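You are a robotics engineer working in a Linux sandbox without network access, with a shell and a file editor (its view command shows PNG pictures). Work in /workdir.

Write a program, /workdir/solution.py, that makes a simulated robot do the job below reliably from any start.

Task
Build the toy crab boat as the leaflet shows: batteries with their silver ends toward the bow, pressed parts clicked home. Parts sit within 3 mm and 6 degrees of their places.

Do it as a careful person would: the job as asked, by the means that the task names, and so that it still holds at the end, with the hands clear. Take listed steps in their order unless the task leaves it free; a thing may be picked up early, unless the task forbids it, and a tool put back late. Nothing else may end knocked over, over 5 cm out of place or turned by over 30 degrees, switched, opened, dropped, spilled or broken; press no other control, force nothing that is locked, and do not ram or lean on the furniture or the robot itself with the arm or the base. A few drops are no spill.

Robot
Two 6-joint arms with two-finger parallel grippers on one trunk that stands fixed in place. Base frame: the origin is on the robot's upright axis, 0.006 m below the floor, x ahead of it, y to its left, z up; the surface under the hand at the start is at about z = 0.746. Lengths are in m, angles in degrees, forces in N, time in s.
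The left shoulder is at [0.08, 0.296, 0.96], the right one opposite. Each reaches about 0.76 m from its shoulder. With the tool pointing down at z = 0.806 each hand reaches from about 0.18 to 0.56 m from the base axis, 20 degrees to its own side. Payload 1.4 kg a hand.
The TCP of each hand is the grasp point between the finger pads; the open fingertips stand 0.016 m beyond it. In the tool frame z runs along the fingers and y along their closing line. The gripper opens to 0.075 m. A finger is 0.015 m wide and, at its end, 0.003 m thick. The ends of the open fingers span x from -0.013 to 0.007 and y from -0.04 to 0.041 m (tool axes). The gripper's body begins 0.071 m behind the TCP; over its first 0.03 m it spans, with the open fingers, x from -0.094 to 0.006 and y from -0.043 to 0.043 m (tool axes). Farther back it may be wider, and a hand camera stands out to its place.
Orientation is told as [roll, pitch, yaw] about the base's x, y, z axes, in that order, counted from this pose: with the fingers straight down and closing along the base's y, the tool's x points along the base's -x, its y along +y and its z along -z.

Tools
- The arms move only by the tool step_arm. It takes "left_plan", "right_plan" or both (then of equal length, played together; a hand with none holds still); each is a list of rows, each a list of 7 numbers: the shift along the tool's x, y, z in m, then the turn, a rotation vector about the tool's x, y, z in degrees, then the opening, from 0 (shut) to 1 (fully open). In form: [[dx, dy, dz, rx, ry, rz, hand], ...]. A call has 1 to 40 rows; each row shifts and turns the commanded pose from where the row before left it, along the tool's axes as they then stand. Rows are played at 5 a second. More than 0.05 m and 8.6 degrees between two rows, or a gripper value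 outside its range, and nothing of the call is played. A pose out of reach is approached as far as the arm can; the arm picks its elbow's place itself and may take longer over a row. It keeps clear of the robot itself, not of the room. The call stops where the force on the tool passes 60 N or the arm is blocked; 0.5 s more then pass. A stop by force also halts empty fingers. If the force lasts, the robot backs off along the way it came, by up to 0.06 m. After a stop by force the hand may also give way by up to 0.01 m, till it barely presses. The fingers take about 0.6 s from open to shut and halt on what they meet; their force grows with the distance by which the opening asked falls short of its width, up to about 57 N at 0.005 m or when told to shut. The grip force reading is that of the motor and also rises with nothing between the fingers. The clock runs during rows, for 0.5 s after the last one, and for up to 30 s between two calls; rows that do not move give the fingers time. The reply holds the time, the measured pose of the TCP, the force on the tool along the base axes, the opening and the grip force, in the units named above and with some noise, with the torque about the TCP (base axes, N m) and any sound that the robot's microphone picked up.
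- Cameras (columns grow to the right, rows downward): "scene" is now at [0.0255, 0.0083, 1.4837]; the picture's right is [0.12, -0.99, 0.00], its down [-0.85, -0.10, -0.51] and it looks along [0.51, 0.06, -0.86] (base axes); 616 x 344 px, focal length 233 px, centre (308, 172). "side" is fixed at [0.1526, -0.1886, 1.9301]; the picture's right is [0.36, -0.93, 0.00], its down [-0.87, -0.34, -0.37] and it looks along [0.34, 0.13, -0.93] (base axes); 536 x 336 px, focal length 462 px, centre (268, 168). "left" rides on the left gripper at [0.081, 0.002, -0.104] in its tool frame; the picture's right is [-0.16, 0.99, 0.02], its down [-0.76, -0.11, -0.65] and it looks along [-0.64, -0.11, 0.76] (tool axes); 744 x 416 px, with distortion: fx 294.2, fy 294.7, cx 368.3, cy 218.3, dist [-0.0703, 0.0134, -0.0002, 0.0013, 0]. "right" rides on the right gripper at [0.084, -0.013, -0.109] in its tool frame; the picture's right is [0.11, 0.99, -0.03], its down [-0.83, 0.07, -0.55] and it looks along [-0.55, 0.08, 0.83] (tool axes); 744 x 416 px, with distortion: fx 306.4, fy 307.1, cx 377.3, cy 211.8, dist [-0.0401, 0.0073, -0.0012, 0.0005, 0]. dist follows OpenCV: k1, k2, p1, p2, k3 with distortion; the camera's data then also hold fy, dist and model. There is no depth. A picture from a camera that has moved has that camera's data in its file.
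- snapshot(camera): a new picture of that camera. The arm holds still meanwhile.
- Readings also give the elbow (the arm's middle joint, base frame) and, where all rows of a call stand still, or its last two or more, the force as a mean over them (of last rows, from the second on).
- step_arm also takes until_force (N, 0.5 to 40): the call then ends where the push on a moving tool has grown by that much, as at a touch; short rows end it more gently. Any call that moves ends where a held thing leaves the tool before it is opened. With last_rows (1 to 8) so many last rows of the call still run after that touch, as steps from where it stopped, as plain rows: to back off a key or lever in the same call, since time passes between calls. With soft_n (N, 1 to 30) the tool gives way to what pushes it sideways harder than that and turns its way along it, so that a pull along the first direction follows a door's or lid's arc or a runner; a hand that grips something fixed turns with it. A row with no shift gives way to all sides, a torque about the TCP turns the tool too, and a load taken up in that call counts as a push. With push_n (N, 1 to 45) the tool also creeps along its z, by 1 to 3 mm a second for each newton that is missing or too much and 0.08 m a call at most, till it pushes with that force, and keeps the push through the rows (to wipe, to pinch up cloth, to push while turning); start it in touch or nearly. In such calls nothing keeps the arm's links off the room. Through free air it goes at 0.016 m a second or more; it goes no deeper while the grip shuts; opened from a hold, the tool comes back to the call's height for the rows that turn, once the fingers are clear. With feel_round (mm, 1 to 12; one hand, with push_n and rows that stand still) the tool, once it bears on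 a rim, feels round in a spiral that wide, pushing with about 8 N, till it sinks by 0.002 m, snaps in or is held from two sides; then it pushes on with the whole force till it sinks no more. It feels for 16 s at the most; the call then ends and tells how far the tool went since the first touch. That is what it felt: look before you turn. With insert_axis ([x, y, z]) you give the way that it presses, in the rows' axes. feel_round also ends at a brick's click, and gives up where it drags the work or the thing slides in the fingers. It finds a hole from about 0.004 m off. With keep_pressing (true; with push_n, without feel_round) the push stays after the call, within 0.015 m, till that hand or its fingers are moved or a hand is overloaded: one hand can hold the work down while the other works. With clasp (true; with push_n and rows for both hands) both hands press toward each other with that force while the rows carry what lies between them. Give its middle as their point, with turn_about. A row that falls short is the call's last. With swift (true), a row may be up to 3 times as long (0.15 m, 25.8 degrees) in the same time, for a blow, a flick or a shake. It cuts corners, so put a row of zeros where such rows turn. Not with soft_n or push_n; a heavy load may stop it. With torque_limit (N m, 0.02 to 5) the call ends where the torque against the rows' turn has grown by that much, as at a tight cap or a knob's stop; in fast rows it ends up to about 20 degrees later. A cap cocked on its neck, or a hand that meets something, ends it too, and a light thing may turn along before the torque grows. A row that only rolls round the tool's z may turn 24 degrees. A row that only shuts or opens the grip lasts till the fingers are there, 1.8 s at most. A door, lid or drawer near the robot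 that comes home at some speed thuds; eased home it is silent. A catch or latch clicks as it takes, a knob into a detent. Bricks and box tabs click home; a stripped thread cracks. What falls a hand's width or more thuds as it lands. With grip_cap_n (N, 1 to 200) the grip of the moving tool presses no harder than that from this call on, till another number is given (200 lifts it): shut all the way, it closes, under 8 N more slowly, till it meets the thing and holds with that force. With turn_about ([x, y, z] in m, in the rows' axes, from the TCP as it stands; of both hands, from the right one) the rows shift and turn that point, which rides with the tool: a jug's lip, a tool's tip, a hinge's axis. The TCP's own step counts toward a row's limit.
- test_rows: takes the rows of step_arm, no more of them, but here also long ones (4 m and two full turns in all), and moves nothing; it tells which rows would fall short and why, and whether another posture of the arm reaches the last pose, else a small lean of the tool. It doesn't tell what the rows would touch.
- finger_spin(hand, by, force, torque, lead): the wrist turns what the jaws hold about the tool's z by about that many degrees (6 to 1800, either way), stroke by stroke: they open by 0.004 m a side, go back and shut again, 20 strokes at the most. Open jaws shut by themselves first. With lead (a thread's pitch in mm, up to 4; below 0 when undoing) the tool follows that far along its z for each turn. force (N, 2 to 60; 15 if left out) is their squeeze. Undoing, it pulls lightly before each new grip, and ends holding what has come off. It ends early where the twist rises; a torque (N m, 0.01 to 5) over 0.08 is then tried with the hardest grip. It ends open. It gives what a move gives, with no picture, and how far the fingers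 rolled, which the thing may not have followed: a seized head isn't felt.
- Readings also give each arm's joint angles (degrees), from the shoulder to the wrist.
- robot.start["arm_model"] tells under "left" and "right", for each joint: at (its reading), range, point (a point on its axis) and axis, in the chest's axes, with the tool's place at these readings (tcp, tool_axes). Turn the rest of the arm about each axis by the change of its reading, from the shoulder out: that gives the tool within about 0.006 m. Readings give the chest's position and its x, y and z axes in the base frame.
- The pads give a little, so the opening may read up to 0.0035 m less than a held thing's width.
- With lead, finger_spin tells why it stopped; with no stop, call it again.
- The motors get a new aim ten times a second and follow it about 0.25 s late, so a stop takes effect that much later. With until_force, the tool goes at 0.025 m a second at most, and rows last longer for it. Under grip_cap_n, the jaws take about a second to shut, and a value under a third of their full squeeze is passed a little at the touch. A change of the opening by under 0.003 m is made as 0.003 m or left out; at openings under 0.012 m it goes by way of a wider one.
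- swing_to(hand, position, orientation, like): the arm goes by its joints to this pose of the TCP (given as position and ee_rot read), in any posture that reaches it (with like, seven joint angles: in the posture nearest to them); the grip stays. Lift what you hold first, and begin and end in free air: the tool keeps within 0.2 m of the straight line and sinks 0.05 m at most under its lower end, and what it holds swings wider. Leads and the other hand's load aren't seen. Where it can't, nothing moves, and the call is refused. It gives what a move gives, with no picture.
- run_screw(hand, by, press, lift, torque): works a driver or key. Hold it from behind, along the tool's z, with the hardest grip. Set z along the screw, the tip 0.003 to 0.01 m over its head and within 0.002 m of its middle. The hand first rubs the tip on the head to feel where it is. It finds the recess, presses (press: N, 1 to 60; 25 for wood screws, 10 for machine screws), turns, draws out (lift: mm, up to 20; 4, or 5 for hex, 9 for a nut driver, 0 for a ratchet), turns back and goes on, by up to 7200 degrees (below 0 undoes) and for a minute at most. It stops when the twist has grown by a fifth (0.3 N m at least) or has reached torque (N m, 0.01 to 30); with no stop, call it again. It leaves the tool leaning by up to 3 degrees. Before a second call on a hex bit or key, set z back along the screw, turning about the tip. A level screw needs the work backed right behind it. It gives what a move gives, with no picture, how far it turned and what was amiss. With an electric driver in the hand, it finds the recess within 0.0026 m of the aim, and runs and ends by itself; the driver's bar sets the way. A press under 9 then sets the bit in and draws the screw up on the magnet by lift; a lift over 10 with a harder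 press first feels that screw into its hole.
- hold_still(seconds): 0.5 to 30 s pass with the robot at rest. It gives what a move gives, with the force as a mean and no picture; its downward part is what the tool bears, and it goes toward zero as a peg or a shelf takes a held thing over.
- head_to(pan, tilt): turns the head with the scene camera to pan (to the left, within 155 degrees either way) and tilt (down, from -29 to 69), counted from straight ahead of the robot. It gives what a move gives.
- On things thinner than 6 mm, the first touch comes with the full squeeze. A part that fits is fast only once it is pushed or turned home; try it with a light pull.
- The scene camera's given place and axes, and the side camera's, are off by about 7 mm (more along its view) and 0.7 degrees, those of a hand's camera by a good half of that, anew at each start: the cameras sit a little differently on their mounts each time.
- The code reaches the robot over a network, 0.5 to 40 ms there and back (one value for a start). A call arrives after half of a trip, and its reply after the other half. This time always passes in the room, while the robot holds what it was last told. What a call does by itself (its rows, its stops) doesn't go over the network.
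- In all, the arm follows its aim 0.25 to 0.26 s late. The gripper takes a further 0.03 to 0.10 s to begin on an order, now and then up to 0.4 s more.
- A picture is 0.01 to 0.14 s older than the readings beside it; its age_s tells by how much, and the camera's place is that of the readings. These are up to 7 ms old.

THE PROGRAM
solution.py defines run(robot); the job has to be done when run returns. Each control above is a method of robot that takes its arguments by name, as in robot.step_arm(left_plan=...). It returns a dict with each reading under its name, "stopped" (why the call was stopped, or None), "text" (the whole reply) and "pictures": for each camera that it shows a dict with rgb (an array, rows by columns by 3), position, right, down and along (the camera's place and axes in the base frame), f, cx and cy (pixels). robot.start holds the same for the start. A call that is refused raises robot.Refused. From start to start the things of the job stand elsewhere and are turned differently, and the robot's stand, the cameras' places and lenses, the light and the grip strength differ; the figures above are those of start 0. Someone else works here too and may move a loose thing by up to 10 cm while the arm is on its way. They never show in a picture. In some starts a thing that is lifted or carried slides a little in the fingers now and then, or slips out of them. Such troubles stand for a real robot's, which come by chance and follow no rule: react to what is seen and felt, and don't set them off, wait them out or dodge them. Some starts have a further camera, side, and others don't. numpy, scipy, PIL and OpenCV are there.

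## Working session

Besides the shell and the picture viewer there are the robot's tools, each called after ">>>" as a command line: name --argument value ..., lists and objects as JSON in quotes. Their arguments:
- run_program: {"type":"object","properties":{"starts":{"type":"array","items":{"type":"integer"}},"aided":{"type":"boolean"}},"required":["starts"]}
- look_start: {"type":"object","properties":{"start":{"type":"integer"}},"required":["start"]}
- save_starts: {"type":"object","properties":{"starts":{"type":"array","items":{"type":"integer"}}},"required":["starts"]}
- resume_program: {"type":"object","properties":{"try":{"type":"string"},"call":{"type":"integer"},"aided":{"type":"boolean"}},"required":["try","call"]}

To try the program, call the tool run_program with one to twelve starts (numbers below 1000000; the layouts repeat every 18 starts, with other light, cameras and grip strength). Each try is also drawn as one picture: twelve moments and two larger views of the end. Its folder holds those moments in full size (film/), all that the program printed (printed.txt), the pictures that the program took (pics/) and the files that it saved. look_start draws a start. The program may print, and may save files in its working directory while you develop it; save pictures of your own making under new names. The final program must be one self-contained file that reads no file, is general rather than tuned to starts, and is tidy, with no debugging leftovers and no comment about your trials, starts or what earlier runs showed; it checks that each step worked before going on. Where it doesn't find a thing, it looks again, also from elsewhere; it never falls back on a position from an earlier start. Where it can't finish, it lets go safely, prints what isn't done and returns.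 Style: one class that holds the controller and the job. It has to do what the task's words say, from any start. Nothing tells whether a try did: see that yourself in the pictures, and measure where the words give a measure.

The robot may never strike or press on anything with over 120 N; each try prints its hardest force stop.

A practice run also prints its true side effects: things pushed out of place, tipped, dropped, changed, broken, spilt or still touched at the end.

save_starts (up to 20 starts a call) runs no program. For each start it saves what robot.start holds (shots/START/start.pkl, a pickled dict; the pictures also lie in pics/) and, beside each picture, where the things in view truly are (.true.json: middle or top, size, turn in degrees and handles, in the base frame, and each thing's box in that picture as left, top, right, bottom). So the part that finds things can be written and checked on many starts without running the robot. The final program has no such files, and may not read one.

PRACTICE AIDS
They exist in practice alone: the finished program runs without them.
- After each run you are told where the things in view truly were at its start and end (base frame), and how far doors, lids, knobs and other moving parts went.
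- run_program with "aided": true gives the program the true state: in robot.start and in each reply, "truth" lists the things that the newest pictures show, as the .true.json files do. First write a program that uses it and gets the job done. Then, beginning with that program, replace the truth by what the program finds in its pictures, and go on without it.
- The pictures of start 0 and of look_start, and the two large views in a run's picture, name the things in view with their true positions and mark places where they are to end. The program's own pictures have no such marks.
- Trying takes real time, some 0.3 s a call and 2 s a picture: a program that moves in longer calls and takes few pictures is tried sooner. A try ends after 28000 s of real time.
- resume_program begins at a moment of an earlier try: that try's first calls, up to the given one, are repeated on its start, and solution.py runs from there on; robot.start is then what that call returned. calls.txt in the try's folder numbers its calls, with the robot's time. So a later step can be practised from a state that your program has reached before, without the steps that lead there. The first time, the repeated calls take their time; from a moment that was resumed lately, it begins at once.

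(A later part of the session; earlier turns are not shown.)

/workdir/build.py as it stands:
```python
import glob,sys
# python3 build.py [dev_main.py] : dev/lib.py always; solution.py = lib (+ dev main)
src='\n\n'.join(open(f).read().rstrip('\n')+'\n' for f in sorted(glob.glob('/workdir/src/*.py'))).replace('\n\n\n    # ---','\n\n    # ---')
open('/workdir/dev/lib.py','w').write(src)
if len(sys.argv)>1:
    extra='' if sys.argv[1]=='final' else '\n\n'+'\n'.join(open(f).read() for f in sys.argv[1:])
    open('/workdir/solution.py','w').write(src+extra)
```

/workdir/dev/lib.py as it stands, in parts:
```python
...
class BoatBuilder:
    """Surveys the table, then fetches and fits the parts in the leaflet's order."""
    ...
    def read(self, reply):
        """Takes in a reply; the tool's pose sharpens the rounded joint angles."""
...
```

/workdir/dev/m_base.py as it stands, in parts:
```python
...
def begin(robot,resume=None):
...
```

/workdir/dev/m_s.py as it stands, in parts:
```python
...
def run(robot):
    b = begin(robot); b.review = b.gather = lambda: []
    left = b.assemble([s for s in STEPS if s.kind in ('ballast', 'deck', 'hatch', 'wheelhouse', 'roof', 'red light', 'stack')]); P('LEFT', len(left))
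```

>>> run_program --starts '[52,56,53]' --aided true

```text
start 52: the program crashed; ended at 103 s after 70 calls; force stops 0; side effects: none; picture: runs/046_start52/film.png
truly, at the start (base frame, m): ballast bar middle [0.625, 0.119, 0.74], turned 162.0 degrees; toy creel middle [0.427, -0.417, 0.745], turned 104.0 degrees; toy creel middle [0.313, 0.117, 0.745], turned 131.0 degrees; fish hatch middle [0.393, -0.572, 0.742], turned 136.0 degrees; winch drum middle [0.631, 0.394, 0.743], turned 79.0 degrees; wheelhouse middle [0.676, -0.559, 0.753], turned -117.0 degrees; smoke stack middle [0.361, 0.075, 0.749], turned -173.0 degrees; boat mast middle [0.438, 0.295, 0.8], turned 51.0 degrees; life ring middle [0.616, -0.281, 0.737], turned 140.0 degrees; boat rudder middle [0.234, 0.257, 0.753], turned 112.0 degrees; battery middle [0.368, 0.375, 0.739], turned -167.0 degrees; battery middle [0.378, 0.31, 0.739], turned -74.0 degrees; boat motor middle [0.355, 0.176, 0.741], turned 112.0 degrees; boat deck middle [0.353, -0.143, 0.744], turned -90.0 degrees; cabin roof middle [0.683, 0.312, 0.743], turned -124.0 degrees; red side light middle [0.518, -0.577, 0.738], turned 110.0 degrees
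truly, at the end (base frame, m): ballast bar middle [0.625, 0.119, 0.74], turned 162.0 degrees; toy creel middle [0.427, -0.417, 0.745], turned 104.0 degrees; toy creel middle [0.313, 0.117, 0.745], turned 131.0 degrees; fish hatch middle [0.393, -0.572, 0.742], turned 136.0 degrees; winch drum middle [0.631, 0.394, 0.743], turned 79.0 degrees; wheelhouse middle [0.676, -0.559, 0.753], turned -117.0 degrees; smoke stack middle [0.361, 0.075, 0.749], turned -173.0 degrees; boat mast middle [0.438, 0.295, 0.8], turned 51.0 degrees; life ring middle [0.616, -0.281, 0.737], turned 140.0 degrees; boat rudder middle [0.234, 0.257, 0.753], turned 112.0 degrees; battery middle [0.368, 0.375, 0.739], turned -167.0 degrees; battery middle [0.378, 0.31, 0.739], turned -74.0 degrees; boat motor middle [0.355, 0.176, 0.741], turned 112.0 degrees; boat deck middle [0.353, -0.143, 0.744], turned -90.0 degrees; cabin roof middle [0.683, 0.312, 0.743], turned -124.0 degrees; red side light middle [0.518, -0.577, 0.738], turned 110.0 degrees
Traceback (most recent call last):
  File "solution.py", line 2907, in run
    left = b.assemble([s for s in STEPS if s.kind in ('ballast', 'deck', 'hatch', 'wheelhouse', 'roof', 'red light', 'stack')]); P('LEFT', len(left))
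  File "solution.py", line 2731, in assemble
    if not self.fit_part(max(spare, key=lambda thing: thing.sure), step):
           ~~~~~~~~~~~~~^^^^^^^^^^^^^^^^^^^^^^^^^^^^^^^^^^^^^^^^^^^^^^^^
  File "solution.py", line 2787, in g
    c=before and before(s,*a,**k);DEV.depth+=1;r=f(s,*a,**k);DEV.depth-=1
                 ~~~~~~^^^^^^^^^^
  File "solution.py", line 2816, in <lambda>
    hook('fit_part',lambda s,p,st:(save(s),P('=====',st.kind)),lambda s,r,c,p,st:P('=====',st.kind,bool(r)))
                                   ~~~~^^^
  File "solution.py", line 2794, in save
    pickle.dump(d,open('ck%d.pkl'%DEV.n,'wb'))
    ~~~~~~~~~~~^^^^^^^^^^^^^^^^^^^^^^^^^^^^^^^
AttributeError: Can't get local object 'run.<locals>.<lambda>'

start 56: the program crashed; ended at 101 s after 70 calls; force stops 0; side effects: none; picture: runs/046_start56/film.png
truly, at the start (base frame, m): ballast bar middle [0.374, 0.302, 0.754], turned 81.0 degrees; toy creel middle [0.426, -0.222, 0.759], turned 179.0 degrees; toy creel middle [0.238, 0.522, 0.759], turned 175.0 degrees; fish hatch middle [0.251, 0.455, 0.756], turned 2.0 degrees; winch drum middle [0.672, 0.237, 0.757], turned 111.0 degrees; wheelhouse middle [0.698, -0.143, 0.767], turned 168.0 degrees; smoke stack middle [0.545, -0.231, 0.764], turned 75.0 degrees; boat mast middle [0.321, 0.37, 0.815], turned 116.0 degrees; life ring middle [0.434, -0.353, 0.751], turned -46.0 degrees; boat rudder middle [0.596, 0.445, 0.767], turned -50.0 degrees; battery middle [0.312, 0.29, 0.753], turned 94.0 degrees; battery middle [0.415, 0.534, 0.753], turned -176.0 degrees; boat motor middle [0.443, 0.304, 0.755], turned -165.0 degrees; boat deck middle [0.37, 0.049, 0.758], turned -73.0 degrees; cabin roof middle [0.356,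 0.439, 0.758], turned 177.0 degrees; red side light middle [0.61, -0.259, 0.752], turned -91.0 degrees
truly, at the end (base frame, m): ballast bar middle [0.374, 0.302, 0.754], turned 81.0 degrees; toy creel middle [0.426, -0.222, 0.759], turned 179.0 degrees; toy creel middle [0.238, 0.522, 0.759], turned 175.0 degrees; fish hatch middle [0.251, 0.455, 0.756], turned 2.0 degrees; winch drum middle [0.672, 0.237, 0.757], turned 111.0 degrees; wheelhouse middle [0.698, -0.143, 0.767], turned 168.0 degrees; smoke stack middle [0.545, -0.231, 0.764], turned 75.0 degrees; boat mast middle [0.321, 0.37, 0.815], turned 116.0 degrees; life ring middle [0.434, -0.353, 0.751], turned -46.0 degrees; boat rudder middle [0.596, 0.445, 0.767], turned -50.0 degrees; battery middle [0.312, 0.29, 0.753], turned 94.0 degrees; battery middle [0.415, 0.534, 0.753], turned -176.0 degrees; boat motor middle [0.443, 0.304, 0.755], turned -165.0 degrees; boat deck middle [0.37, 0.049, 0.758], turned -73.0 degrees; cabin roof middle [0.356, 0.439, 0.758], turned 177.0 degrees; red side light middle [0.61, -0.259, 0.752], turned -91.0 degrees
Traceback (most recent call last):
  File "solution.py", line 2907, in run
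    left = b.assemble([s for s in STEPS if s.kind in ('ballast', 'deck', 'hatch', 'wheelhouse', 'roof', 'red light', 'stack')]); P('LEFT', len(left))
  File "solution.py", line 2731, in assemble
    if not self.fit_part(max(spare, key=lambda thing: thing.sure), step):
           ~~~~~~~~~~~~~^^^^^^^^^^^^^^^^^^^^^^^^^^^^^^^^^^^^^^^^^^^^^^^^
  File "solution.py", line 2787, in g
    c=before and before(s,*a,**k);DEV.depth+=1;r=f(s,*a,**k);DEV.depth-=1
                 ~~~~~~^^^^^^^^^^
  File "solution.py", line 2816, in <lambda>
    hook('fit_part',lambda s,p,st:(save(s),P('=====',st.kind)),lambda s,r,c,p,st:P('=====',st.kind,bool(r)))
                                   ~~~~^^^
  File "solution.py", line 2794, in save
    pickle.dump(d,open('ck%d.pkl'%DEV.n,'wb'))
    ~~~~~~~~~~~^^^^^^^^^^^^^^^^^^^^^^^^^^^^^^^
AttributeError: Can't get local object 'run.<locals>.<lambda>'

start 53: the program crashed; ended at 101 s after 70 calls; force stops 0; side effects: none; picture: runs/046_start53/film.png
truly, at the start (base frame, m): ballast bar middle [0.344, 0.305, 0.744], turned 72.0 degrees; toy creel middle [0.386, 0.221, 0.749], turned 130.0 degrees; toy creel middle [0.532, 0.28, 0.749], turned -47.0 degrees; fish hatch middle [0.504, 0.205, 0.746], turned -144.0 degrees; winch drum middle [0.694, 0.152, 0.747], turned 177.0 degrees; wheelhouse middle [0.678, -0.246, 0.758], turned 76.0 degrees; smoke stack middle [0.309, -0.137, 0.754], turned -141.0 degrees; boat mast middle [0.522, 0.244, 0.743], turned 87.0 degrees; life ring middle [0.528, -0.266, 0.741], turned -119.0 degrees; boat rudder middle [0.588, 0.31, 0.741], turned 83.0 degrees; battery middle [0.46, 0.399, 0.743], turned 62.0 degrees; battery middle [0.683, 0.037, 0.743], turned 113.0 degrees; boat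 motor middle [0.424, 0.313, 0.745], turned -66.0 degrees; boat deck middle [0.409, -0.083, 0.748], turned -92.0 degrees; cabin roof middle [0.46, -0.402, 0.748], turned -118.0 degrees; red side light middle [0.403, -0.316, 0.743], turned 42.0 degrees
truly, at the end (base frame, m): ballast bar middle [0.344, 0.305, 0.744], turned 72.0 degrees; toy creel middle [0.386, 0.221, 0.749], turned 130.0 degrees; toy creel middle [0.532, 0.28, 0.749], turned -47.0 degrees; fish hatch middle [0.504, 0.205, 0.746], turned -144.0 degrees; winch drum middle [0.694, 0.152, 0.747], turned 177.0 degrees; wheelhouse middle [0.678, -0.246, 0.758], turned 76.0 degrees; smoke stack middle [0.309, -0.137, 0.754], turned -141.0 degrees; boat mast middle [0.522, 0.244, 0.743], turned 87.0 degrees; life ring middle [0.528, -0.266, 0.741], turned -119.0 degrees; boat rudder middle [0.588, 0.31, 0.741], turned 83.0 degrees; battery middle [0.46, 0.399, 0.743], turned 62.0 degrees; battery middle [0.683, 0.037, 0.743], turned 113.0 degrees; boat motor middle [0.424, 0.313, 0.745], turned -66.0 degrees; boat deck middle [0.409, -0.083, 0.748], turned -92.0 degrees; cabin roof middle [0.46, -0.402, 0.748], turned -118.0 degrees; green side light middle [0.586, -0.461, 0.743], turned -145.0 degrees
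Traceback (most recent call last):
  File "solution.py", line 2907, in run
    left = b.assemble([s for s in STEPS if s.kind in ('ballast', 'deck', 'hatch', 'wheelhouse', 'roof', 'red light', 'stack')]); P('LEFT', len(left))
  File "solution.py", line 2731, in assemble
    if not self.fit_part(max(spare, key=lambda thing: thing.sure), step):
           ~~~~~~~~~~~~~^^^^^^^^^^^^^^^^^^^^^^^^^^^^^^^^^^^^^^^^^^^^^^^^
  File "solution.py", line 2787, in g
    c=before and before(s,*a,**k);DEV.depth+=1;r=f(s,*a,**k);DEV.depth-=1
                 ~~~~~~^^^^^^^^^^
  File "solution.py", line 2816, in <lambda>
    hook('fit_part',lambda s,p,st:(save(s),P('=====',st.kind)),lambda s,r,c,p,st:P('=====',st.kind,bool(r)))
                                   ~~~~^^^
  File "solution.py", line 2794, in save
    pickle.dump(d,open('ck%d.pkl'%DEV.n,'wb'))
    ~~~~~~~~~~~^^^^^^^^^^^^^^^^^^^^^^^^^^^^^^^
AttributeError: Can't get local object 'run.<locals>.<lambda>'
```

```bash
cd /workdir && cat src/60_control.py
```

```text
# ---------------------------------------------------------------- the controller and the job

PARKED = (40, -10, 90, 70, 0, 0)
FULL_OPENING = 75
PROBES = [[0 * X, *far * turn(Z, first + np.array([0, 180, 90, 270]))[:, :3, 0]]
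          for far, first in ((0.7, 0), (1, 45), (1.4, 0), (1.9, 45))]
TWISTS = (1.5, 3, 4.5, -1.5, -3, -4.5, -6, 1.5, 3, 4.5, 6, 0)
SWINGS = [side * way for way in range(12, 90, 14) for side in (1, -1)]
SURVEY = [(45, 20, 100, 80, -35, 55), (10, 40, 60, 75, -40, 85), (40, -5, 105, 70, -30, 105), (10, 10, 110, 50, -35, 105),
          (-45, 20, 85, 80, 35, 100), (-30, 15, 115, -10, 30, 105), (-25, 25, 90, 0, -5, 55), (-45, 30, 65, 80, 0, 10),
          (-15, 25, 95, 80, 40, -55), (-50, 10, 115, 60, 45, -85), (-30, -5, 130, 30, 45, -95), (15, -15, 130, 35, 30, -110),
          (15, 35, 80, 50, 40, -105), (15, 45, 55, 70, 30, -110), (-25, 40, 40, 80, -10, -80), (10, 35, 60, 80, 0, 0)]


class BoatBuilder:
    """Surveys the table, then fetches and fits the parts in the leaflet's order."""

    def __init__(self, robot):
        self.robot, self.rng = robot, np.random.default_rng(0)
        self.arms = {hand: Record(hand=hand, faults=FAULT_MEAN, asked=FULL_OPENING, held=None, grasp=None)
                     for hand in SIDE}
        self.trunk, self.things = Record(mesh=TRUNK_MESH, pose=np.eye(4)), []
        self.top, self.scale, self.clicks = None, 1.0, 0
        self.read(robot.start)
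        for arm in self.arms.values():
            arm.aim, arm.extra_lead = arm.joints, np.zeros((2, 6))
            arm.lens = new_view(robot.start["pictures"][arm.hand])

    # ------------------------------------------------------------ talking to the robot

    def listen(self, reply):
        self.clicks += len(re.findall(r"heard:.*(?:click|snap)", reply["text"]))

    def read(self, reply):
        """Takes in a reply; the tool's pose sharpens the rounded joint angles."""
        self.reply = reply
        self.listen(reply)
        for hand, arm in self.arms.items():
            given, side = np.array(reply[hand + "_joint angles"]), SIDE[hand]
            joints = (given[[0, 1, 3, 4, 5, 6]] - (0, 0, 0, 0, 90, 0)) * (-side, 1, 1, 1, side, side)
            rot = Rotation.from_euler("xyz", reply[hand + "_ee_rot"], degrees=True).as_matrix() @ TOOL[:3, :3]
            frames = arm_frames(arm_root(hand), joints)
            off = np.r_[1000 * np.array(reply[hand + "_position"]) - frames[6, :3, 3],
                        six_of(pose(rot) @ inverse(frames[6]))[3:]]
            weight = np.repeat([1, 57], 3)
            rows = jacobian(frames, frames[6, :3, 3]) * weight[:, None]
            arm.joints = joints + np.linalg.solve(rows.T @ rows + np.eye(6), rows.T @ (off * weight))
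            arm.opening, arm.squeeze = 1000 * reply[hand + "_opening"], reply[hand + "_grasp_force"]
            arm.force = np.array(reply[hand + "_contact_force"])

    def call(self, control, **arguments):
        """Tells whether the robot took the call."""
        try:
            self.read(getattr(self.robot, control)(**arguments))
        except self.robot.Refused:
            return False
        return True

    def swing(self, arm, joints):
        """Goes by the joints through free air; afterwards the arm's aim, which drifts over many rows, is known again."""
        tool = tool_pose(arm_root(arm.hand), joints)
        angles = Rotation.from_matrix(tool[:3, :3] @ TOOL[:3, :3]).as_euler("xyz", degrees=True)
        taken = self.call("swing_to", hand=arm.hand, position=(tool[:3, 3] / 1000).tolist(), orientation=angles.tolist())
        arm.aim = np.array(joints, float) if taken else arm.aim

    def play(self, arm, aims, **options):
        """Gives the motors one aim after the other; tells whether all were played. A stop loses the aims of both arms."""
        aims = in_steps(np.vstack([arm.aim, aims]), 45, 8)
        for first in range(0, len(aims), 40):
            chunk = np.vstack([arm.aim, aims[first:first + 40]])
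            tools = tool_pose(arm_root(arm.hand), chunk)
            steps = six_of(inverse(tools[:-1]) @ tools[1:])
            rows = np.c_[steps[:, :3] / 1000, np.degrees(steps[:, 3:]), np.full(len(steps), arm.asked / FULL_OPENING)]
            if not self.call("step_arm", **{arm.hand + "_plan": rows.tolist()}, **options):
                return False
            arm.aim = chunk[-1]
            if self.reply["stopped"] or "out of reach" in self.reply["text"]:
                for one in (arm, self.other(arm)):
                    one.aim = np.clip(one.joints, JOINT_LOW, JOINT_HIGH)
                    self.swing(one, one.aim)
                return False
        return True

    # ------------------------------------------------------------ moving

    def other(self, arm):
        return next(one for one in self.arms.values() if one is not arm)

    def posture(self, arm):
        """Where the arm's links truly stand."""
        return true_joints(arm.joints, lean_of(arm.joints, arm.aim), arm.faults)

    def tool(self, arm):
        return tool_pose(arm.root, self.posture(arm))

    def aims_for(self, arm, postures, ways):
        """The aims that bring the links to postures, with the joints sliding the given ways."""
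        joints = 2 * postures - true_joints(postures, 0.9 * ways, arm.faults)
        return joints + friction_lead(joints, ways)

    def glide(self, arm, postures, pace=40, **options):
        """Goes through postures at so many millimetres a row, leading each joint by its friction."""
        way = in_steps(np.vstack([self.posture(arm), postures]), pace / 8, min(pace / 5, 7) / 8)
        gone = np.arange(4, len(way) - 5, 8).tolist() + [max(len(way) - back, 0) for back in (4, 1, 1, 1)]
        way = np.vstack([self.posture(arm), way[gone]])
        ways, sliding = [], np.clip((arm.aim - arm.joints) / abs(friction_lead(arm.joints, 1)), -1, 1)
        for change in np.diff(way, axis=0):
            sliding = np.clip(sliding + change / 0.15, -1, 1)
            ways.append(sliding)
        return self.play(arm, self.aims_for(arm, way[1:], np.array(ways)), **options)

    def slide(self, arm, tool, pace=12, **options):
        """Goes straight to a tool pose."""
        start = self.tool(arm)
        tools = start @ nudge(np.linspace(0, 1, 7)[1:, None] * six_of(inverse(start) @ tool))
        postures = np.clip(solve_arm(arm.root, tools), JOINT_LOW - 2 + arm.faults[0], JOINT_HIGH + 2 + arm.faults[0])
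        return self.glide(arm, postures, pace, **options)

    def obstacles(self, arm, *without):
        """What an arm has to keep clear of."""
        return obstacles_of(self.others(arm.held, *without) + [self.trunk] + self.bodies_of(self.other(arm)))

    def bodies_of(self, arm, own=False):
        return arm_bodies(arm_frames(arm.root, self.posture(arm)), arm.opening, arm.mount, own)

    def scene(self):
        return [thing for thing in self.things if thing.pose is not None]

    def travel(self, arm, goal):
        """Goes round the obstacles to a posture; tells whether it got there."""
        way = find_way(arm, self.obstacles(arm), self.posture(arm), goal, max(arm.opening, arm.asked), self.rng)
        if way is None or not self.glide(arm, np.repeat(way[1:], 8, 0)[:-7], 30 if arm.held else 40):
            return False
        self.swing(arm, arm.aim)
        return True

    def resting_aim(self, arm):
        """The aim nearest to the present one at which friction safely holds every joint."""
        share = np.array([0.6, 0.6, np.clip(1 - 2.6 * elbow_jitter(arm.joints), 0, 0.6), 0.35, 0.45, 0.6])
        return arm.joints + np.clip(arm.aim - arm.joints, *(friction_lead(arm.joints, way) for way in (-share, share)))

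    def settle(self, arm, target, offset, allowed, tries=10):
        """Steps single joints till the tool's pose times offset is at target.

        allowed weighs the miss (shift and turn along the room's axes) so that a length of one is near enough.
        Joints stick and then jump, so the set of them is moved that is likeliest to end close."""
        jitter = elbow_jitter(arm.joints)
        least, noise = np.array([.15, .45, 1.5 * jitter, .35, .1, .12]), np.array([.08, .2, jitter, .17, .07, .09])
        for attempt in range(tries + 1):
            frames = arm_frames(arm.root, self.posture(arm))
            now = frames[6] @ offset
            miss = allowed @ np.r_[target[:3, 3] - now[:3, 3], six_of(target @ inverse(now))[3:]]
            if length(miss) < 1 + 0.06 * attempt or attempt == tries:
                return length(miss)
            effect = allowed @ jacobian(frames, now[:3, 3])
            moving = np.array(list(itertools.product((0, 1), repeat=6))[1:])
            steps = np.linalg.pinv(np.concatenate([effect * moving[:, None], np.tile(np.eye(6) / 4, (63, 1, 1))], 1))
            steps = moving * (steps[..., :len(miss)] @ miss)
            steps = np.sign(steps) * np.maximum(abs(steps), least)
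            cost = length(steps @ effect.T - miss) ** 2 + moving @ (length(effect.T) * noise) ** 2 / 3 + length(steps) ** 2 / 8
            change, before = steps[cost.argmin()], arm.joints
            way, side = np.sign(change), ((change > 0).astype(int), np.arange(6))
            lead, rest = friction_lead(before, way), friction_lead(before, 0)
            kept = self.resting_aim(arm) - before
            aim = before + np.where(way, change + lead + way * arm.extra_lead[side], kept)
            if not self.play(arm, [before + np.where(way, (lead + rest) / 2, kept), aim, aim]):
                return np.inf
            short = np.clip(way * (before + change - arm.joints), -0.4, 0.4)
            arm.extra_lead[side] = np.clip(arm.extra_lead[side] + short * np.minimum(0.4, 0.07 / noise), -0.4, 0.8)
```

```bash
cd /workdir && python3 - <<'E'
s=open('dev/m_s.py').read()
s=s.replace("b = begin(robot); b.review = b.gather = lambda: []","BoatBuilder.review = BoatBuilder.gather = lambda s: []; b = begin(robot)")
open('dev/m_s.py','w').write(s)
E
cat dev/m_base.py | head -90; cat src/66_job.py; python3 build.py dev/m_base.py dev/m_s.py
```

```text
import pickle,time,os,glob,sys,functools,copy
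np.set_printoptions(precision=1,suppress=True,linewidth=200);cv2.setNumThreads(1)
START=int(os.getcwd().split('start')[-1].split('_')[0]);T0=time.time();OUT=open('log.txt','w');DEV=Record(n=0,b=None,k=0,depth=0,pics=0,steps=17,truth={})
def P(*x): print('%4d %4.0f %4.0f'%(DEV.n,DEV.b.reply['t'] if DEV.b else 0,time.time()-T0)+' '*DEV.depth,*x,file=OUT,flush=True)
DEV.cap=1e9
class Skip(Exception): pass
class Spy:
    def __init__(s,r): s.r=r;s.start=r.start;s.Refused=r.Refused
    def __getattr__(s,k):
        def f(**kw):
            if DEV.n>DEV.cap and not any(a.held for a in DEV.b.arms.values()) and sys._getframe(3).f_code.co_name=='look_at': raise Skip
            try: r=getattr(s.r,k)(**kw)
            except s.r.Refused as e: P('REFUSED',k,e);raise
            DEV.n+=1
            if k=='snapshot':
                DEV.pics+=1;DEV.truth=r.get('truth') or []
            else:
                for l in r['text'].split('\n'):
                    if l and not l.startswith(('t:','left_','right_','chest','head pan','stops so far')) and 'joints allow' not in l: P('!',l[:200])
            return r
        return f
def crop(v,at,size,n,lines):
    a=np.array(at)-v.pose[:3,3];d=length(a);a=a/d;r=unit(np.cross(a,Z));W=pose(np.stack([r,np.cross(a,r),a],1),v.pose[:3,3]);f=n*d/size
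    y,x=np.mgrid[:n,:n];uv=to_pixels(v,carry(inverse(v.pose)@W,np.stack([(x-n/2)/f,(y-n/2)/f,1+0*x],-1))).astype(np.float32)
    im=(255*(cv2.remap(v.rgb,uv,None,cv2.INTER_CUBIC)/255)**.8).astype(np.uint8)
    for l in lines:
        if l.view is v:
            p=carry(inverse(W)@l.body.pose,l.edges.points)
            for q,w in zip(p[:,:2]/p[:,2:]*f+n/2,l.fit):
                if abs(q).max()<3000: cv2.circle(im,(int(q[0]*16),int(q[1]*16)),10,(255,0,255) if w<.25 else (0,255,255) if l.body is lines[0].body else (0,255,0),-1,cv2.LINE_AA,4)
    return im
def where(p): return '%s up%s hd%.0f'%(p.pose[:3,3],p.pose[2,:3],heading(p.pose[:3,0])) if p.pose is not None else None
def mv(p,m): return '%s c%.0f w%.0f%s op%s tilt %.0f>%.0f to%s'%(m.arm.hand,m.cost,m.width,' S'*(m.centre is None),round(m.opening),angle((p.pose@m.grip)[:3,2],-Z),angle((m.goal@m.grip)[:3,2],-Z),m.goal[:3,3])
def hook(name,before=None,after=None):
    if not hasattr(BoatBuilder,name): return
    f=getattr(BoatBuilder,name)
    def g(s,*a,**k):
        c=before and before(s,*a,**k);DEV.depth+=1;r=f(s,*a,**k);DEV.depth-=1
        if after: after(s,r,c,*a,**k)
        return r
    setattr(BoatBuilder,name,g)
def save(s,*a):
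    d={k:v for k,v in vars(s).items() if k not in('robot','reply','views','review')};keep=[(a,a.odds) for a in s.arms.values()]
    for a,_ in keep: a.odds=None
    pickle.dump(d,open('ck%d.pkl'%DEV.n,'wb'))
    for a,o in keep: a.odds=o
def slim(v): return Record(**{k:x for k,x in vars(v).items() if k not in('odds','code','grain','arms')})
def refit0(s,part,views,spread,base=None,held=False,**k):
    DEV.k+=1
    os.path.exists('fit%d.pkl'%DEV.n) or pickle.dump(Record(scale=s.scale,things=[(t.kind,t.pose,t is part,t is base,t.fitted) for t in s.scene() if t.kind!='leaflet'],views=[slim(v) for v in views],spread=spread,held=held),open('fit%d.pkl'%DEV.n,'wb'));return part.pose,[v.pose for v in views],base and base.pose
def refit1(s,r,c,part,views,spread,base=None,held=False,**k):
    m=carry(part.pose,part.mesh.middle*(1,1,.3));P('refit',(100*np.array(r.scores)).astype(int),r.counts.astype(int),'mv',m-carry(c[0],part.mesh.middle*(1,1,.3)),'%.1f'%apart(c[0],part.pose)[1],'c',*[carry(v.pose@inverse(p),m)-m for v,p in zip(views+[base],c[1]+[c[2]])] if base else '')
    os.path.exists('fit%d.jpg'%DEV.n) or cv2.imwrite('fit%d.jpg'%DEV.n,np.hstack([crop(v,m,min(2*part.mesh.radius+40,110 if part.kind!='deck' else 400),330,r.lines) for v in views])[...,::-1])
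hook('refit',refit0,refit1)
PL=open('plays.txt','w')
hook('play',lambda s,a,*x,**k:(a.joints,a.aim,sys._getframe(2).f_code.co_name),lambda s,r,c,a,*x,**k:print(DEV.n,c[2],a.hand,*np.r_[c[0],c[1],a.joints,a.aim,a.force,a.opening].round(3),file=PL,flush=True))
def capped(f):
    def g(s,p,st):
        DEV.cap=DEV.n+450
        try: r=f(s,p,st)
        except Skip: r=False
        DEV.cap=1e9;r or P('SKIPPED');return r or st.kind not in('deck','wheelhouse','roof') and not any(a.held for a in s.arms.values())
    return g
BoatBuilder.fit_part=capped(BoatBuilder.fit_part)
hook('search',lambda s,p,v,m,re:re==120 and setattr(DEV,'cap',min(DEV.cap,DEV.n+12)))
hook('inspect',None,lambda s,r,c,p,pl:p.sure or pickle.dump(([slim(v) for v in r],p.kind,pl),open('insp%d.pkl'%DEV.n,'wb')))
hook('fit_part',lambda s,p,st:(save(s),P('=====',st.kind)),lambda s,r,c,p,st:P('=====',st.kind,bool(r)))
hook('gather',lambda s:(save(s),P('===== gather')),lambda s,r,c:P('===== gather',True))
hook('pick',lambda s,p,m:(save(s),P('pick',p.kind,where(p),mv(p,m))),lambda s,r,c,p,m:P('picked',r,'op %.1f'%m.arm.opening,m.arm.squeeze))
hook('rake',lambda s,p,m:(save(s),P('RAKE',p.kind,m.arm.hand,'c%.0f'%m.cost,m.stroke[:2].round(),where(p))))
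hook('tamp',lambda s,p,st:(save(s),P('tamp')))
hook('swivel',lambda s,p,st:(save(s),P('swivel')),lambda s,r,*a:r or P('noswivel'))
hook('see_boat',lambda s,v,p:s.named('hull').pose,lambda s,r,c,v,p:(apart(c,s.named('hull').pose)[0]>3 or apart(c,s.named('hull').pose)[0]==0) and P('boat',(inverse(c)@s.named('hull').pose)[:3,3]))
hook('watch',lambda s,a,g,e,eyes:len(eyes),lambda s,r,c,a,g,e,eyes:len(eyes)>c or P('NOWATCH'))
hook('approach',None,lambda s,r,c,p,m,side:r is None and P('noappr'))
hook('fits_in',None,lambda s,r,c,*a:r or P('NOFIT'))
hook('see_grasp',lambda s,a,*x:(a.grasp,DEV.k),lambda s,r,c,a,*x:(not r or DEV.k-c[1]>9 or apart(c[0],a.grasp)[0]>4) and P('slid',r,DEV.k-c[1],np.array(apart(c[0],a.grasp))))
hook('holding',lambda s,a:a.held,lambda s,r,c,a:c and not r and P('LOST'))
hook('settle',lambda s,*a,**k:DEV.n,lambda s,r,c,*a,**k:(r>1.4 or DEV.n-c>5) and P('settle',DEV.n-c,'%.1f'%r))
hook('travel',None,lambda s,r,c,a,g:r or P('NO WAY',a.hand,s.posture(a),g))
hook('locate',None,lambda s,r,c,p:P('locate',r,where(p)))
hook('search',None,lambda s,r,c,p,v,m,re:P('search',re,len(v),r and '%.2f'%r.score))
def mis(s,p,st): return six_of(inverse(s.seat_of(p,st))@p.pose)*[1,1,1,57,57,57]
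hook('check_seat',None,lambda s,r,c,p,st,*v:P('misfit',mis(s,p,st),'' if p.sure else 'unsure'))
def off(s,a): return six_of(inverse(DEV.seat)@s.tool(a)@a.grasp)*[1,1,1,57,57,57]
hook('insert',lambda s,a,st,seat:setattr(DEV,'seat',seat),lambda s,r,c,a,st,seat:P('inserted',r,off(s,a),'entry %.1f'%(st.entry*s.scale)))
DEV.z=[]
hook('push',None,lambda s,r,c,a,pt,f,*x:DEV.z.append(round(-np.ravel(f)[-1])))
hook('press_home',lambda s,*a:DEV.z.clear(),lambda s,r,c,a,*x:P('pressed',s.clicks>0,np.array(DEV.z[-2:-1]),'op %.1f'%a.opening))
class U(pickle.Unpickler):
    # ------------------------------------------------------------ choosing moves

    def named(self, kind):
        return next(thing for thing in self.things if thing.kind == kind)

    def goal_of(self, step):
        """Where a step's part sits in the boat."""
        base = self.named(step.base)
        place = base.pose if base.fitted else self.goal_of(next(one for one in STEPS if one.kind == step.base))
        return place @ pose(at=self.scale * step.at)

    def seat_of(self, part, step):
        """Of the poses that look like the goal, the one nearest to the part's."""
        seats = self.goal_of(step) @ lookalikes(part, 1)
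        return seats[apart(seats, part.pose)[1].argmin()]

    def seated(self, part, step):
        middle = pose(at=part.mesh.middle)
        far, turned = apart(part.pose @ middle, self.seat_of(part, step) @ middle)
        return far < 2.2 and turned < (3 if part.kind in FLATS else 4)

    def engaged(self, part, step):
        """Whether a part has begun to go in all round, so that it can be pressed home."""
        off = carry(part.pose, part.mesh.corners) - carry(self.seat_of(part, step), part.mesh.corners)
        return length(off.mean(0)[:2]) < 5 and length(off).max() < 10 and off[:, 2].max() < step.entry * self.scale - 0.5

    def on_peg(self, part, step):
        goal = self.goal_of(step)
        return part.kind in FLATS and apart(part.pose, goal)[0] < 2.5 and angle(part.pose[:3, 2], goal[:3, 2]) < 4

    def errand(self, part, step):
        """What the planning of a part's way to its seat needs."""
        part.grips = part.grips or grips_of(part, self.scale, self.arms["left"])
        return Record(part=part, goals=shift(z=step.drop) @ self.goal_of(step) @ lookalikes(part, 10), rise=step.entry + 25,
                      obstacles=obstacles_of(self.others(part) + [self.trunk]))

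    def plan_direct(self, errand, start, limit=np.inf):
        return best_move(self.arms.values(), errand.part, start, errand.goals, errand.rise, errand.obstacles, limit)

    def onward_costs(self, errand, stops):
        """About what it costs to go on to the seat from each stop."""
        costs = link_costs(self.arms.values(), errand.part, stops, errand.goals, errand.rise, errand.obstacles)
        return np.minimum(costs, 100 + length(stops[:, :2, 3] - (380, 0)) / 20)

    def plan_stop(self, errand, limit=np.inf):
        """A move to a free place on the table from which the part can go on, if it costs less than limit."""
        arms, part, obstacles = self.arms.values(), errand.part, errand.obstacles
        starts = part.pose @ lookalikes(part, 10)
        lying = angle(starts[:, None, 2, :3], part.rests[:, 2, :3]).min(0).argmin()
        stops = free_stops(part, part.rests[sorted({0, lying})], self.top, obstacles, self.rng, 200)
        toward, onward = link_costs(arms, part, stops, starts, LIFT, obstacles), self.onward_costs(errand, stops)
        if onward.min() < 100 < min((toward + onward).min(), limit):
            onward = np.minimum(onward + 100, 100 + link_costs(arms, part, stops, stops[onward < 100], LIFT))
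        crowd = np.maximum(110 - obstacles[1].query(stops[:, :3, 3] + 90 * Z)[0], 0) / 20
        total, best, tried = toward + onward, None, 0
        for number in np.argsort(total + crowd):
            if tried >= (6 if limit < 100 else 30) or not total[number] < limit:
                break
            first, tried = best_move(arms, part, part.pose, stops[number] @ lookalikes(part, 10), LIFT, obstacles, limit), tried + 1
            if first:
                second = onward[number] < 100 and self.plan_direct(errand, first.goal, limit - first.cost)
                cost = first.cost + (second.cost if second else max(onward[number], 100))
                if cost < limit:
                    best, limit = first, cost
        return best

    def free_stop(self, errand, arm, start, grip):
        """A free place on the table where an arm can leave a part, lying as at start, that it holds by this grip."""
        part = errand.part
        middle = carry(start, part.mesh.middle)
        rest = shift(-middle[0], -middle[1], -carry(start, part.mesh.corners)[:, 2].min()) @ start
        stops = free_stops(part, rest[None], self.top, errand.obstacles, self.rng, 1500)
        tools = stops @ grip
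        cost = posture_cost(arm, np.array([tools, shift(z=LIFT) @ tools, tools @ shift(z=-BACK_OFF)])).max(0)
        cost[ball_room(errand.obstacles, shift(z=8) @ tools, hand_balls(arm, 60, True), 6) < 2] = np.inf
        kept = np.flatnonzero(np.isfinite(cost))[:150]
        return stops[kept[(cost[kept] + self.onward_costs(errand, stops[kept])).argmin()]] if len(kept) else None

    def plan_fetch(self, errand):
        """A move by a rough grip to a free place on the table."""
        move = cheapest(plan_snatch(arm, errand.part, errand.obstacles, self.rng) for arm in 3 * [*self.arms.values()])
        if not move or move.cost > 24 + 2 * errand.part.moves:
            return None
        move.goal = self.free_stop(errand, move.arm, errand.part.pose, move.grip)
        return None if move.goal is None else move

    # ------------------------------------------------------------ the job

    def advance(self, part, step, may_seat=True):
        """Makes the best next move with a part: to its seat, to a handier place, or a stroke; tells whether there was one."""
        errand, start = self.errand(part, step), part.pose
        part.moves += 1
        move = direct = may_seat and self.plan_direct(errand, start)
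        if not direct or direct.cost > (30 if part.kind == "mast" else 18):
            move = self.plan_stop(errand, 1.15 * direct.cost if direct else np.inf) or direct or self.plan_fetch(errand)
        if not move:
            move = cheapest(plan_rake(arm, part, self.top, errand.obstacles, self.rng) for arm in self.arms.values())
            if move:
                self.rake(part, move)
            return bool(move)
        arm = move.arm
        if self.pick(part, move):
            self.seat(part, step, move) if move is direct else self.set_down(arm, move.goal)
        for _ in range(3):
            if self.holding(arm):
                stop = self.free_stop(errand, arm, start @ move.grip @ arm.grasp, inverse(arm.grasp))
                self.set_down(arm, start if stop is None else stop)
                part.sure = False
        if move.centre is None:
            part.sure = False
        else:
            far, turned = apart(part.grips.tools, move.hold)
            part.grips.costs += 1.5 * (far < 12) * (turned < 20)
        return not arm.held

    def fetch(self, part):
        """Brings a part to a handier place ahead of its turn."""
        step = next(step for step in STEPS if step.kind == part.kind)
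        return (part.sure or self.locate(part)) and self.advance(part, step, False) and (part.sure or self.locate(part))

    def loose_parts(self):
        return [thing for thing in self.scene() if thing.kind in HOLDS and thing.kind not in BIG and not thing.fitted]

    def make_room(self, part):
        """Takes away the nearest loose part that may be in the way of another; tells whether it did."""
        near = sorted(self.loose_parts(), key=lambda thing: apart(thing.pose, part.pose)[0])
        return any(self.fetch(thing) for thing in near if 0 < apart(thing.pose, part.pose)[0] < 130 + part.mesh.radius)

    def gather(self):
        """Fetches the parts that would lie out of reach behind the finished boat."""
        boat = [new_thing(step.kind, self.scale, self.goal_of(step)) for step in STEPS]
        keel = carry(self.named("hull").pose, np.outer(np.linspace(-180, 180, 19), X))
        for _ in range(3):
            for part in sorted(self.loose_parts(), key=lambda thing: -length(thing.pose[:3, 3] - keel[9])):
                shoulder = min((arm.root for arm in self.arms.values()), key=lambda root: apart(root, part.pose)[0])
                line = np.linspace(part.pose[:2, 3], shoulder[:2, 3], 30)[3:]
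                if length(line[:, None] - keel[:, :2]).min() < 90:
                    part.grips = part.grips or grips_of(part, self.scale, self.arms["left"])
                    obstacles = obstacles_of(self.others(part) + boat)
                    if not best_move(self.arms.values(), part, part.pose, part.pose[None], LIFT, obstacles, 24):
                        self.fetch(part)

    def fit_part(self, part, step):
        """Does one step of the leaflet; whatever goes wrong, it looks and goes on from what it sees."""
        self.clicks = nudged = stuck = 0
        for _ in range(26):
            if stuck == 3 or any(arm.held for arm in self.arms.values()) or not (part.sure or self.locate(part)):
                break
            if self.seated(part, step) and (self.clicks or not len(step.press)):
                part.fitted = True
                break
            nudged += 1
            if nudged < 4 and len(step.press) and self.engaged(part, step):
                self.tamp(part, step)
            elif not (nudged < 6 and self.on_peg(part, step) and self.swivel(part, step)):
                nudged = 0
                if not self.advance(part, step):
                    if stuck:
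                        self.make_room(part)
                    part.sure, stuck = False, stuck + 1
        return part.fitted

    def review(self):
        """Sees that the parts that swivel have not been turned by the later steps; gives those that it can't set right."""
        undone = []
        for step in STEPS:
            if step.kind in FLATS:
                part = self.named(step.kind)
                part.fitted = False
                self.check_seat(part, step)
                undone += [] if self.fit_part(part, step) else [step]
        return undone

    def explore(self):
        """Calibrates the arms and finds the kit; tells whether the hull and the deck were found."""
        for _ in range(3):
            views = self.survey()
            self.find_table(views, self.calibrate(views))
            if self.find_big_things(views):
                self.find_parts(views)
                return True
        return False

    def assemble(self, steps):
        """Does the steps one after the other; gives those that are left undone."""
        for number, step in enumerate(steps):
            if step.kind == "deck":
                self.gather()
            spare = [thing for thing in self.things if thing.kind == step.kind and not thing.fitted]
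            if not self.fit_part(max(spare, key=lambda thing: thing.sure), step):
                return steps[number:]
        return self.review()

    def build(self):
        """Does the whole job and leaves the hands clear of it."""
        undone = self.assemble(STEPS) if self.explore() else STEPS
        for arm in self.arms.values():
            if self.holding(arm):
                self.slide(arm, shift(z=-2 * LIFT) @ self.tool(arm), until_force=15)
                self.let_go(arm)
            self.park(arm)
        print("Not fitted: " + ", ".join(step.kind for step in undone) if undone else "The boat is built.")


def run(robot):
    BoatBuilder(robot).build()
```

```bash
cd /workdir && tail -5 solution.py | cut -c1-200 && sed -n 90,140p dev/m_base.py
```

```text
    return thread0(self, arm, step, goal)
thread0, BoatBuilder.thread = BoatBuilder.thread, thread
def run(robot):
    BoatBuilder.review = BoatBuilder.gather = lambda s: []; b = begin(robot)
    left = b.assemble([s for s in STEPS if s.kind in ('ballast', 'deck', 'hatch', 'wheelhouse', 'roof', 'red light', 'stack')]); P('LEFT', len(left))
class U(pickle.Unpickler):
    def find_class(s,m,n): return Record if n=='BoatBuilder' else super().find_class(m,n)
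def quick(b):
    R=U(open(glob.glob(f'/workdir/runs/01[234]_start{START}')[0]+'/b.pkl','rb')).load();b.scale,b.top,b.trunk=R.scale,R.top,R.trunk
    b.things=[t if t.kind=='leaflet' else Record(**{**vars(new_thing(t.kind,b.scale,t.pose)),'sure':t.sure}) for t in R.things]
    for h,a in b.arms.items():
        r=R.arms[h];a.root,a.faults,a.mount,a.white=r.root,r.faults,r.mount,r.white;b.swing(a,mirrored(h,PARKED));a.asked=0;a.odds=paint_odds(a.white)
def begin(robot,resume=None):
    if robot.start['t']>0: robot.start['pictures']=pickle.load(open('/workdir/shots/0/start.pkl','rb'))['pictures']
    b=DEV.b=BoatBuilder(Spy(robot))
    if robot.start['t']>0:
        d,DEV.n,DEV.steps=[l for l in open('/workdir/dev/resume') if '_start%d '%START in l][-1].split();DEV.n=int(DEV.n);vars(b).update(pickle.load(open(f'/workdir/runs/{d}/ck{DEV.n}.pkl','rb')))
        for a in b.arms.values(): a.odds=paint_odds(a.white)
    elif START<18: quick(b)
    else: P('explored',b.explore(),'%.3f'%b.scale,[t.kind for t in b.things if t.kind!='leaflet' and not t.sure])
    b.trunk.mesh=TRUNK_MESH;return b
```

>>> run_program --starts '[52,56,53]' --aided true

```text
start 52: the program ran to its end; ended at 1851 s after 1308 calls; force stops 0; side effects: none; picture: runs/047_start52/film.png
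truly, at the start (base frame, m): ballast bar middle [0.625, 0.119, 0.74], turned 162.0 degrees; toy creel middle [0.427, -0.417, 0.745], turned 104.0 degrees; toy creel middle [0.313, 0.117, 0.745], turned 131.0 degrees; fish hatch middle [0.393, -0.572, 0.742], turned 136.0 degrees; winch drum middle [0.631, 0.394, 0.743], turned 79.0 degrees; wheelhouse middle [0.676, -0.559, 0.753], turned -117.0 degrees; smoke stack middle [0.361, 0.075, 0.749], turned -173.0 degrees; boat mast middle [0.438, 0.295, 0.8], turned 51.0 degrees; life ring middle [0.616, -0.281, 0.737], turned 140.0 degrees; boat rudder middle [0.234, 0.257, 0.753], turned 112.0 degrees; battery middle [0.368, 0.375, 0.739], turned -167.0 degrees; battery middle [0.378, 0.31, 0.739], turned -74.0 degrees; boat motor middle [0.355, 0.176, 0.741], turned 112.0 degrees; boat deck middle [0.353, -0.143, 0.744], turned -90.0 degrees; cabin roof middle [0.683, 0.312, 0.743], turned -124.0 degrees; red side light middle [0.518, -0.577, 0.738], turned 110.0 degrees
truly, at the end (base frame, m): ballast bar middle [0.52, -0.168, 0.766], turned -85.0 degrees; toy creel middle [0.427, -0.417, 0.745], turned 104.0 degrees; toy creel middle [0.313, 0.117, 0.745], turned 131.0 degrees; fish hatch middle [0.51, -0.055, 0.819], turned -85.0 degrees; winch drum middle [0.631, 0.394, 0.743], turned 79.0 degrees; wheelhouse middle [0.519, -0.156, 0.829], turned -85.0 degrees; smoke stack middle [0.518, -0.14, 0.873], turned 156.0 degrees; boat mast middle [0.438, 0.295, 0.8], turned 51.0 degrees; life ring middle [0.616, -0.281, 0.737], turned 140.0 degrees; boat rudder middle [0.234, 0.257, 0.753], turned 112.0 degrees; battery middle [0.368, 0.375, 0.739], turned -167.0 degrees; battery middle [0.378, 0.31, 0.739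], turned -74.0 degrees; boat motor middle [0.355, 0.176, 0.741], turned 112.0 degrees; boat deck middle [0.515, -0.109, 0.816], turned -85.0 degrees; cabin roof middle [0.519, -0.156, 0.856], turned -85.0 degrees; boat hull middle [0.514, -0.101, 0.781], turned -85.0 degrees

start 56: the program ran to its end; ended at 2353 s after 1736 calls; force stops 0; side effects: none; picture: runs/047_start56/film.png
truly, at the start (base frame, m): ballast bar middle [0.374, 0.302, 0.754], turned 81.0 degrees; toy creel middle [0.426, -0.222, 0.759], turned 179.0 degrees; toy creel middle [0.238, 0.522, 0.759], turned 175.0 degrees; fish hatch middle [0.251, 0.455, 0.756], turned 2.0 degrees; winch drum middle [0.672, 0.237, 0.757], turned 111.0 degrees; wheelhouse middle [0.698, -0.143, 0.767], turned 168.0 degrees; smoke stack middle [0.545, -0.231, 0.764], turned 75.0 degrees; boat mast middle [0.321, 0.37, 0.815], turned 116.0 degrees; life ring middle [0.434, -0.353, 0.751], turned -46.0 degrees; boat rudder middle [0.596, 0.445, 0.767], turned -50.0 degrees; battery middle [0.312, 0.29, 0.753], turned 94.0 degrees; battery middle [0.415, 0.534, 0.753], turned -176.0 degrees; boat motor middle [0.443, 0.304, 0.755], turned -165.0 degrees; boat deck middle [0.37, 0.049, 0.758], turned -73.0 degrees; cabin roof middle [0.356, 0.439, 0.758], turned 177.0 degrees; red side light middle [0.61, -0.259, 0.752], turned -91.0 degrees
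truly, at the end (base frame, m): ballast bar middle [0.374, 0.302, 0.754], turned 81.0 degrees; toy creel middle [0.426, -0.222, 0.759], turned 179.0 degrees; toy creel middle [0.238, 0.522, 0.759], turned 175.0 degrees; fish hatch middle [0.552, 0.12, 0.834], turned 105.0 degrees; winch drum middle [0.672, 0.237, 0.757], turned 111.0 degrees; wheelhouse middle [0.579, 0.019, 0.845], turned -75.0 degrees; smoke stack middle [0.575, 0.036, 0.89], turned 91.0 degrees; boat mast middle [0.321, 0.37, 0.815], turned 116.0 degrees; life ring middle [0.434, -0.353, 0.751], turned -46.0 degrees; boat rudder middle [0.596, 0.445, 0.767], turned -50.0 degrees; battery middle [0.312, 0.29, 0.753], turned 94.0 degrees; battery middle [0.415, 0.534, 0.753], turned -176.0 degrees; boat motor middle [0.443, 0.304, 0.755], turned -165.0 degrees; boat deck middle [0.566, 0.065, 0.831], turned -75.0 degrees; cabin roof middle [0.579, 0.019, 0.872], turned -75.0 degrees; red side light middle [0.603, 0.004, 0.881], turned 61.0 degrees

start 53: the program ran to its end; ended at 1576 s after 1128 calls; force stops 0; side effects: none; picture: runs/047_start53/film.png
truly, at the start (base frame, m): ballast bar middle [0.344, 0.305, 0.744], turned 72.0 degrees; toy creel middle [0.386, 0.221, 0.749], turned 130.0 degrees; toy creel middle [0.532, 0.28, 0.749], turned -47.0 degrees; fish hatch middle [0.504, 0.205, 0.746], turned -144.0 degrees; winch drum middle [0.694, 0.152, 0.747], turned 177.0 degrees; wheelhouse middle [0.678, -0.246, 0.758], turned 76.0 degrees; smoke stack middle [0.309, -0.137, 0.754], turned -141.0 degrees; boat mast middle [0.522, 0.244, 0.743], turned 87.0 degrees; life ring middle [0.528, -0.266, 0.741], turned -119.0 degrees; boat rudder middle [0.588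, 0.31, 0.741], turned 83.0 degrees; battery middle [0.46, 0.399, 0.743], turned 62.0 degrees; battery middle [0.683, 0.037, 0.743], turned 113.0 degrees; boat motor middle [0.424, 0.313, 0.745], turned -66.0 degrees; boat deck middle [0.409, -0.083, 0.748], turned -92.0 degrees; cabin roof middle [0.46, -0.402, 0.748], turned -118.0 degrees; red side light middle [0.403, -0.316, 0.743], turned 42.0 degrees
truly, at the end (base frame, m): ballast bar middle [0.561, -0.141, 0.771], turned 87.0 degrees; toy creel middle [0.386, 0.221, 0.749], turned 130.0 degrees; toy creel middle [0.532, 0.28, 0.749], turned -47.0 degrees; fish hatch middle [0.566, -0.024, 0.824], turned -92.0 degrees; winch drum middle [0.694, 0.152, 0.747], turned 177.0 degrees; wheelhouse middle [0.561, -0.127, 0.835], turned -93.0 degrees; smoke stack middle [0.561, -0.111, 0.88], turned 124.0 degrees; boat mast middle [0.522, 0.244, 0.743], turned 87.0 degrees; life ring middle [0.528, -0.266, 0.741], turned -119.0 degrees; boat rudder middle [0.588, 0.31, 0.741], turned 83.0 degrees; battery middle [0.46, 0.399, 0.743], turned 62.0 degrees; battery middle [0.683, 0.037, 0.743], turned 113.0 degrees; boat motor middle [0.424, 0.313, 0.745], turned -66.0 degrees; boat deck middle [0.564, -0.08, 0.821], turned -93.0 degrees; cabin roof middle [0.561, -0.127, 0.862], turned -93.0 degrees; red side light middle [0.578, -0.149, 0.871], turned 98.0 degrees
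```

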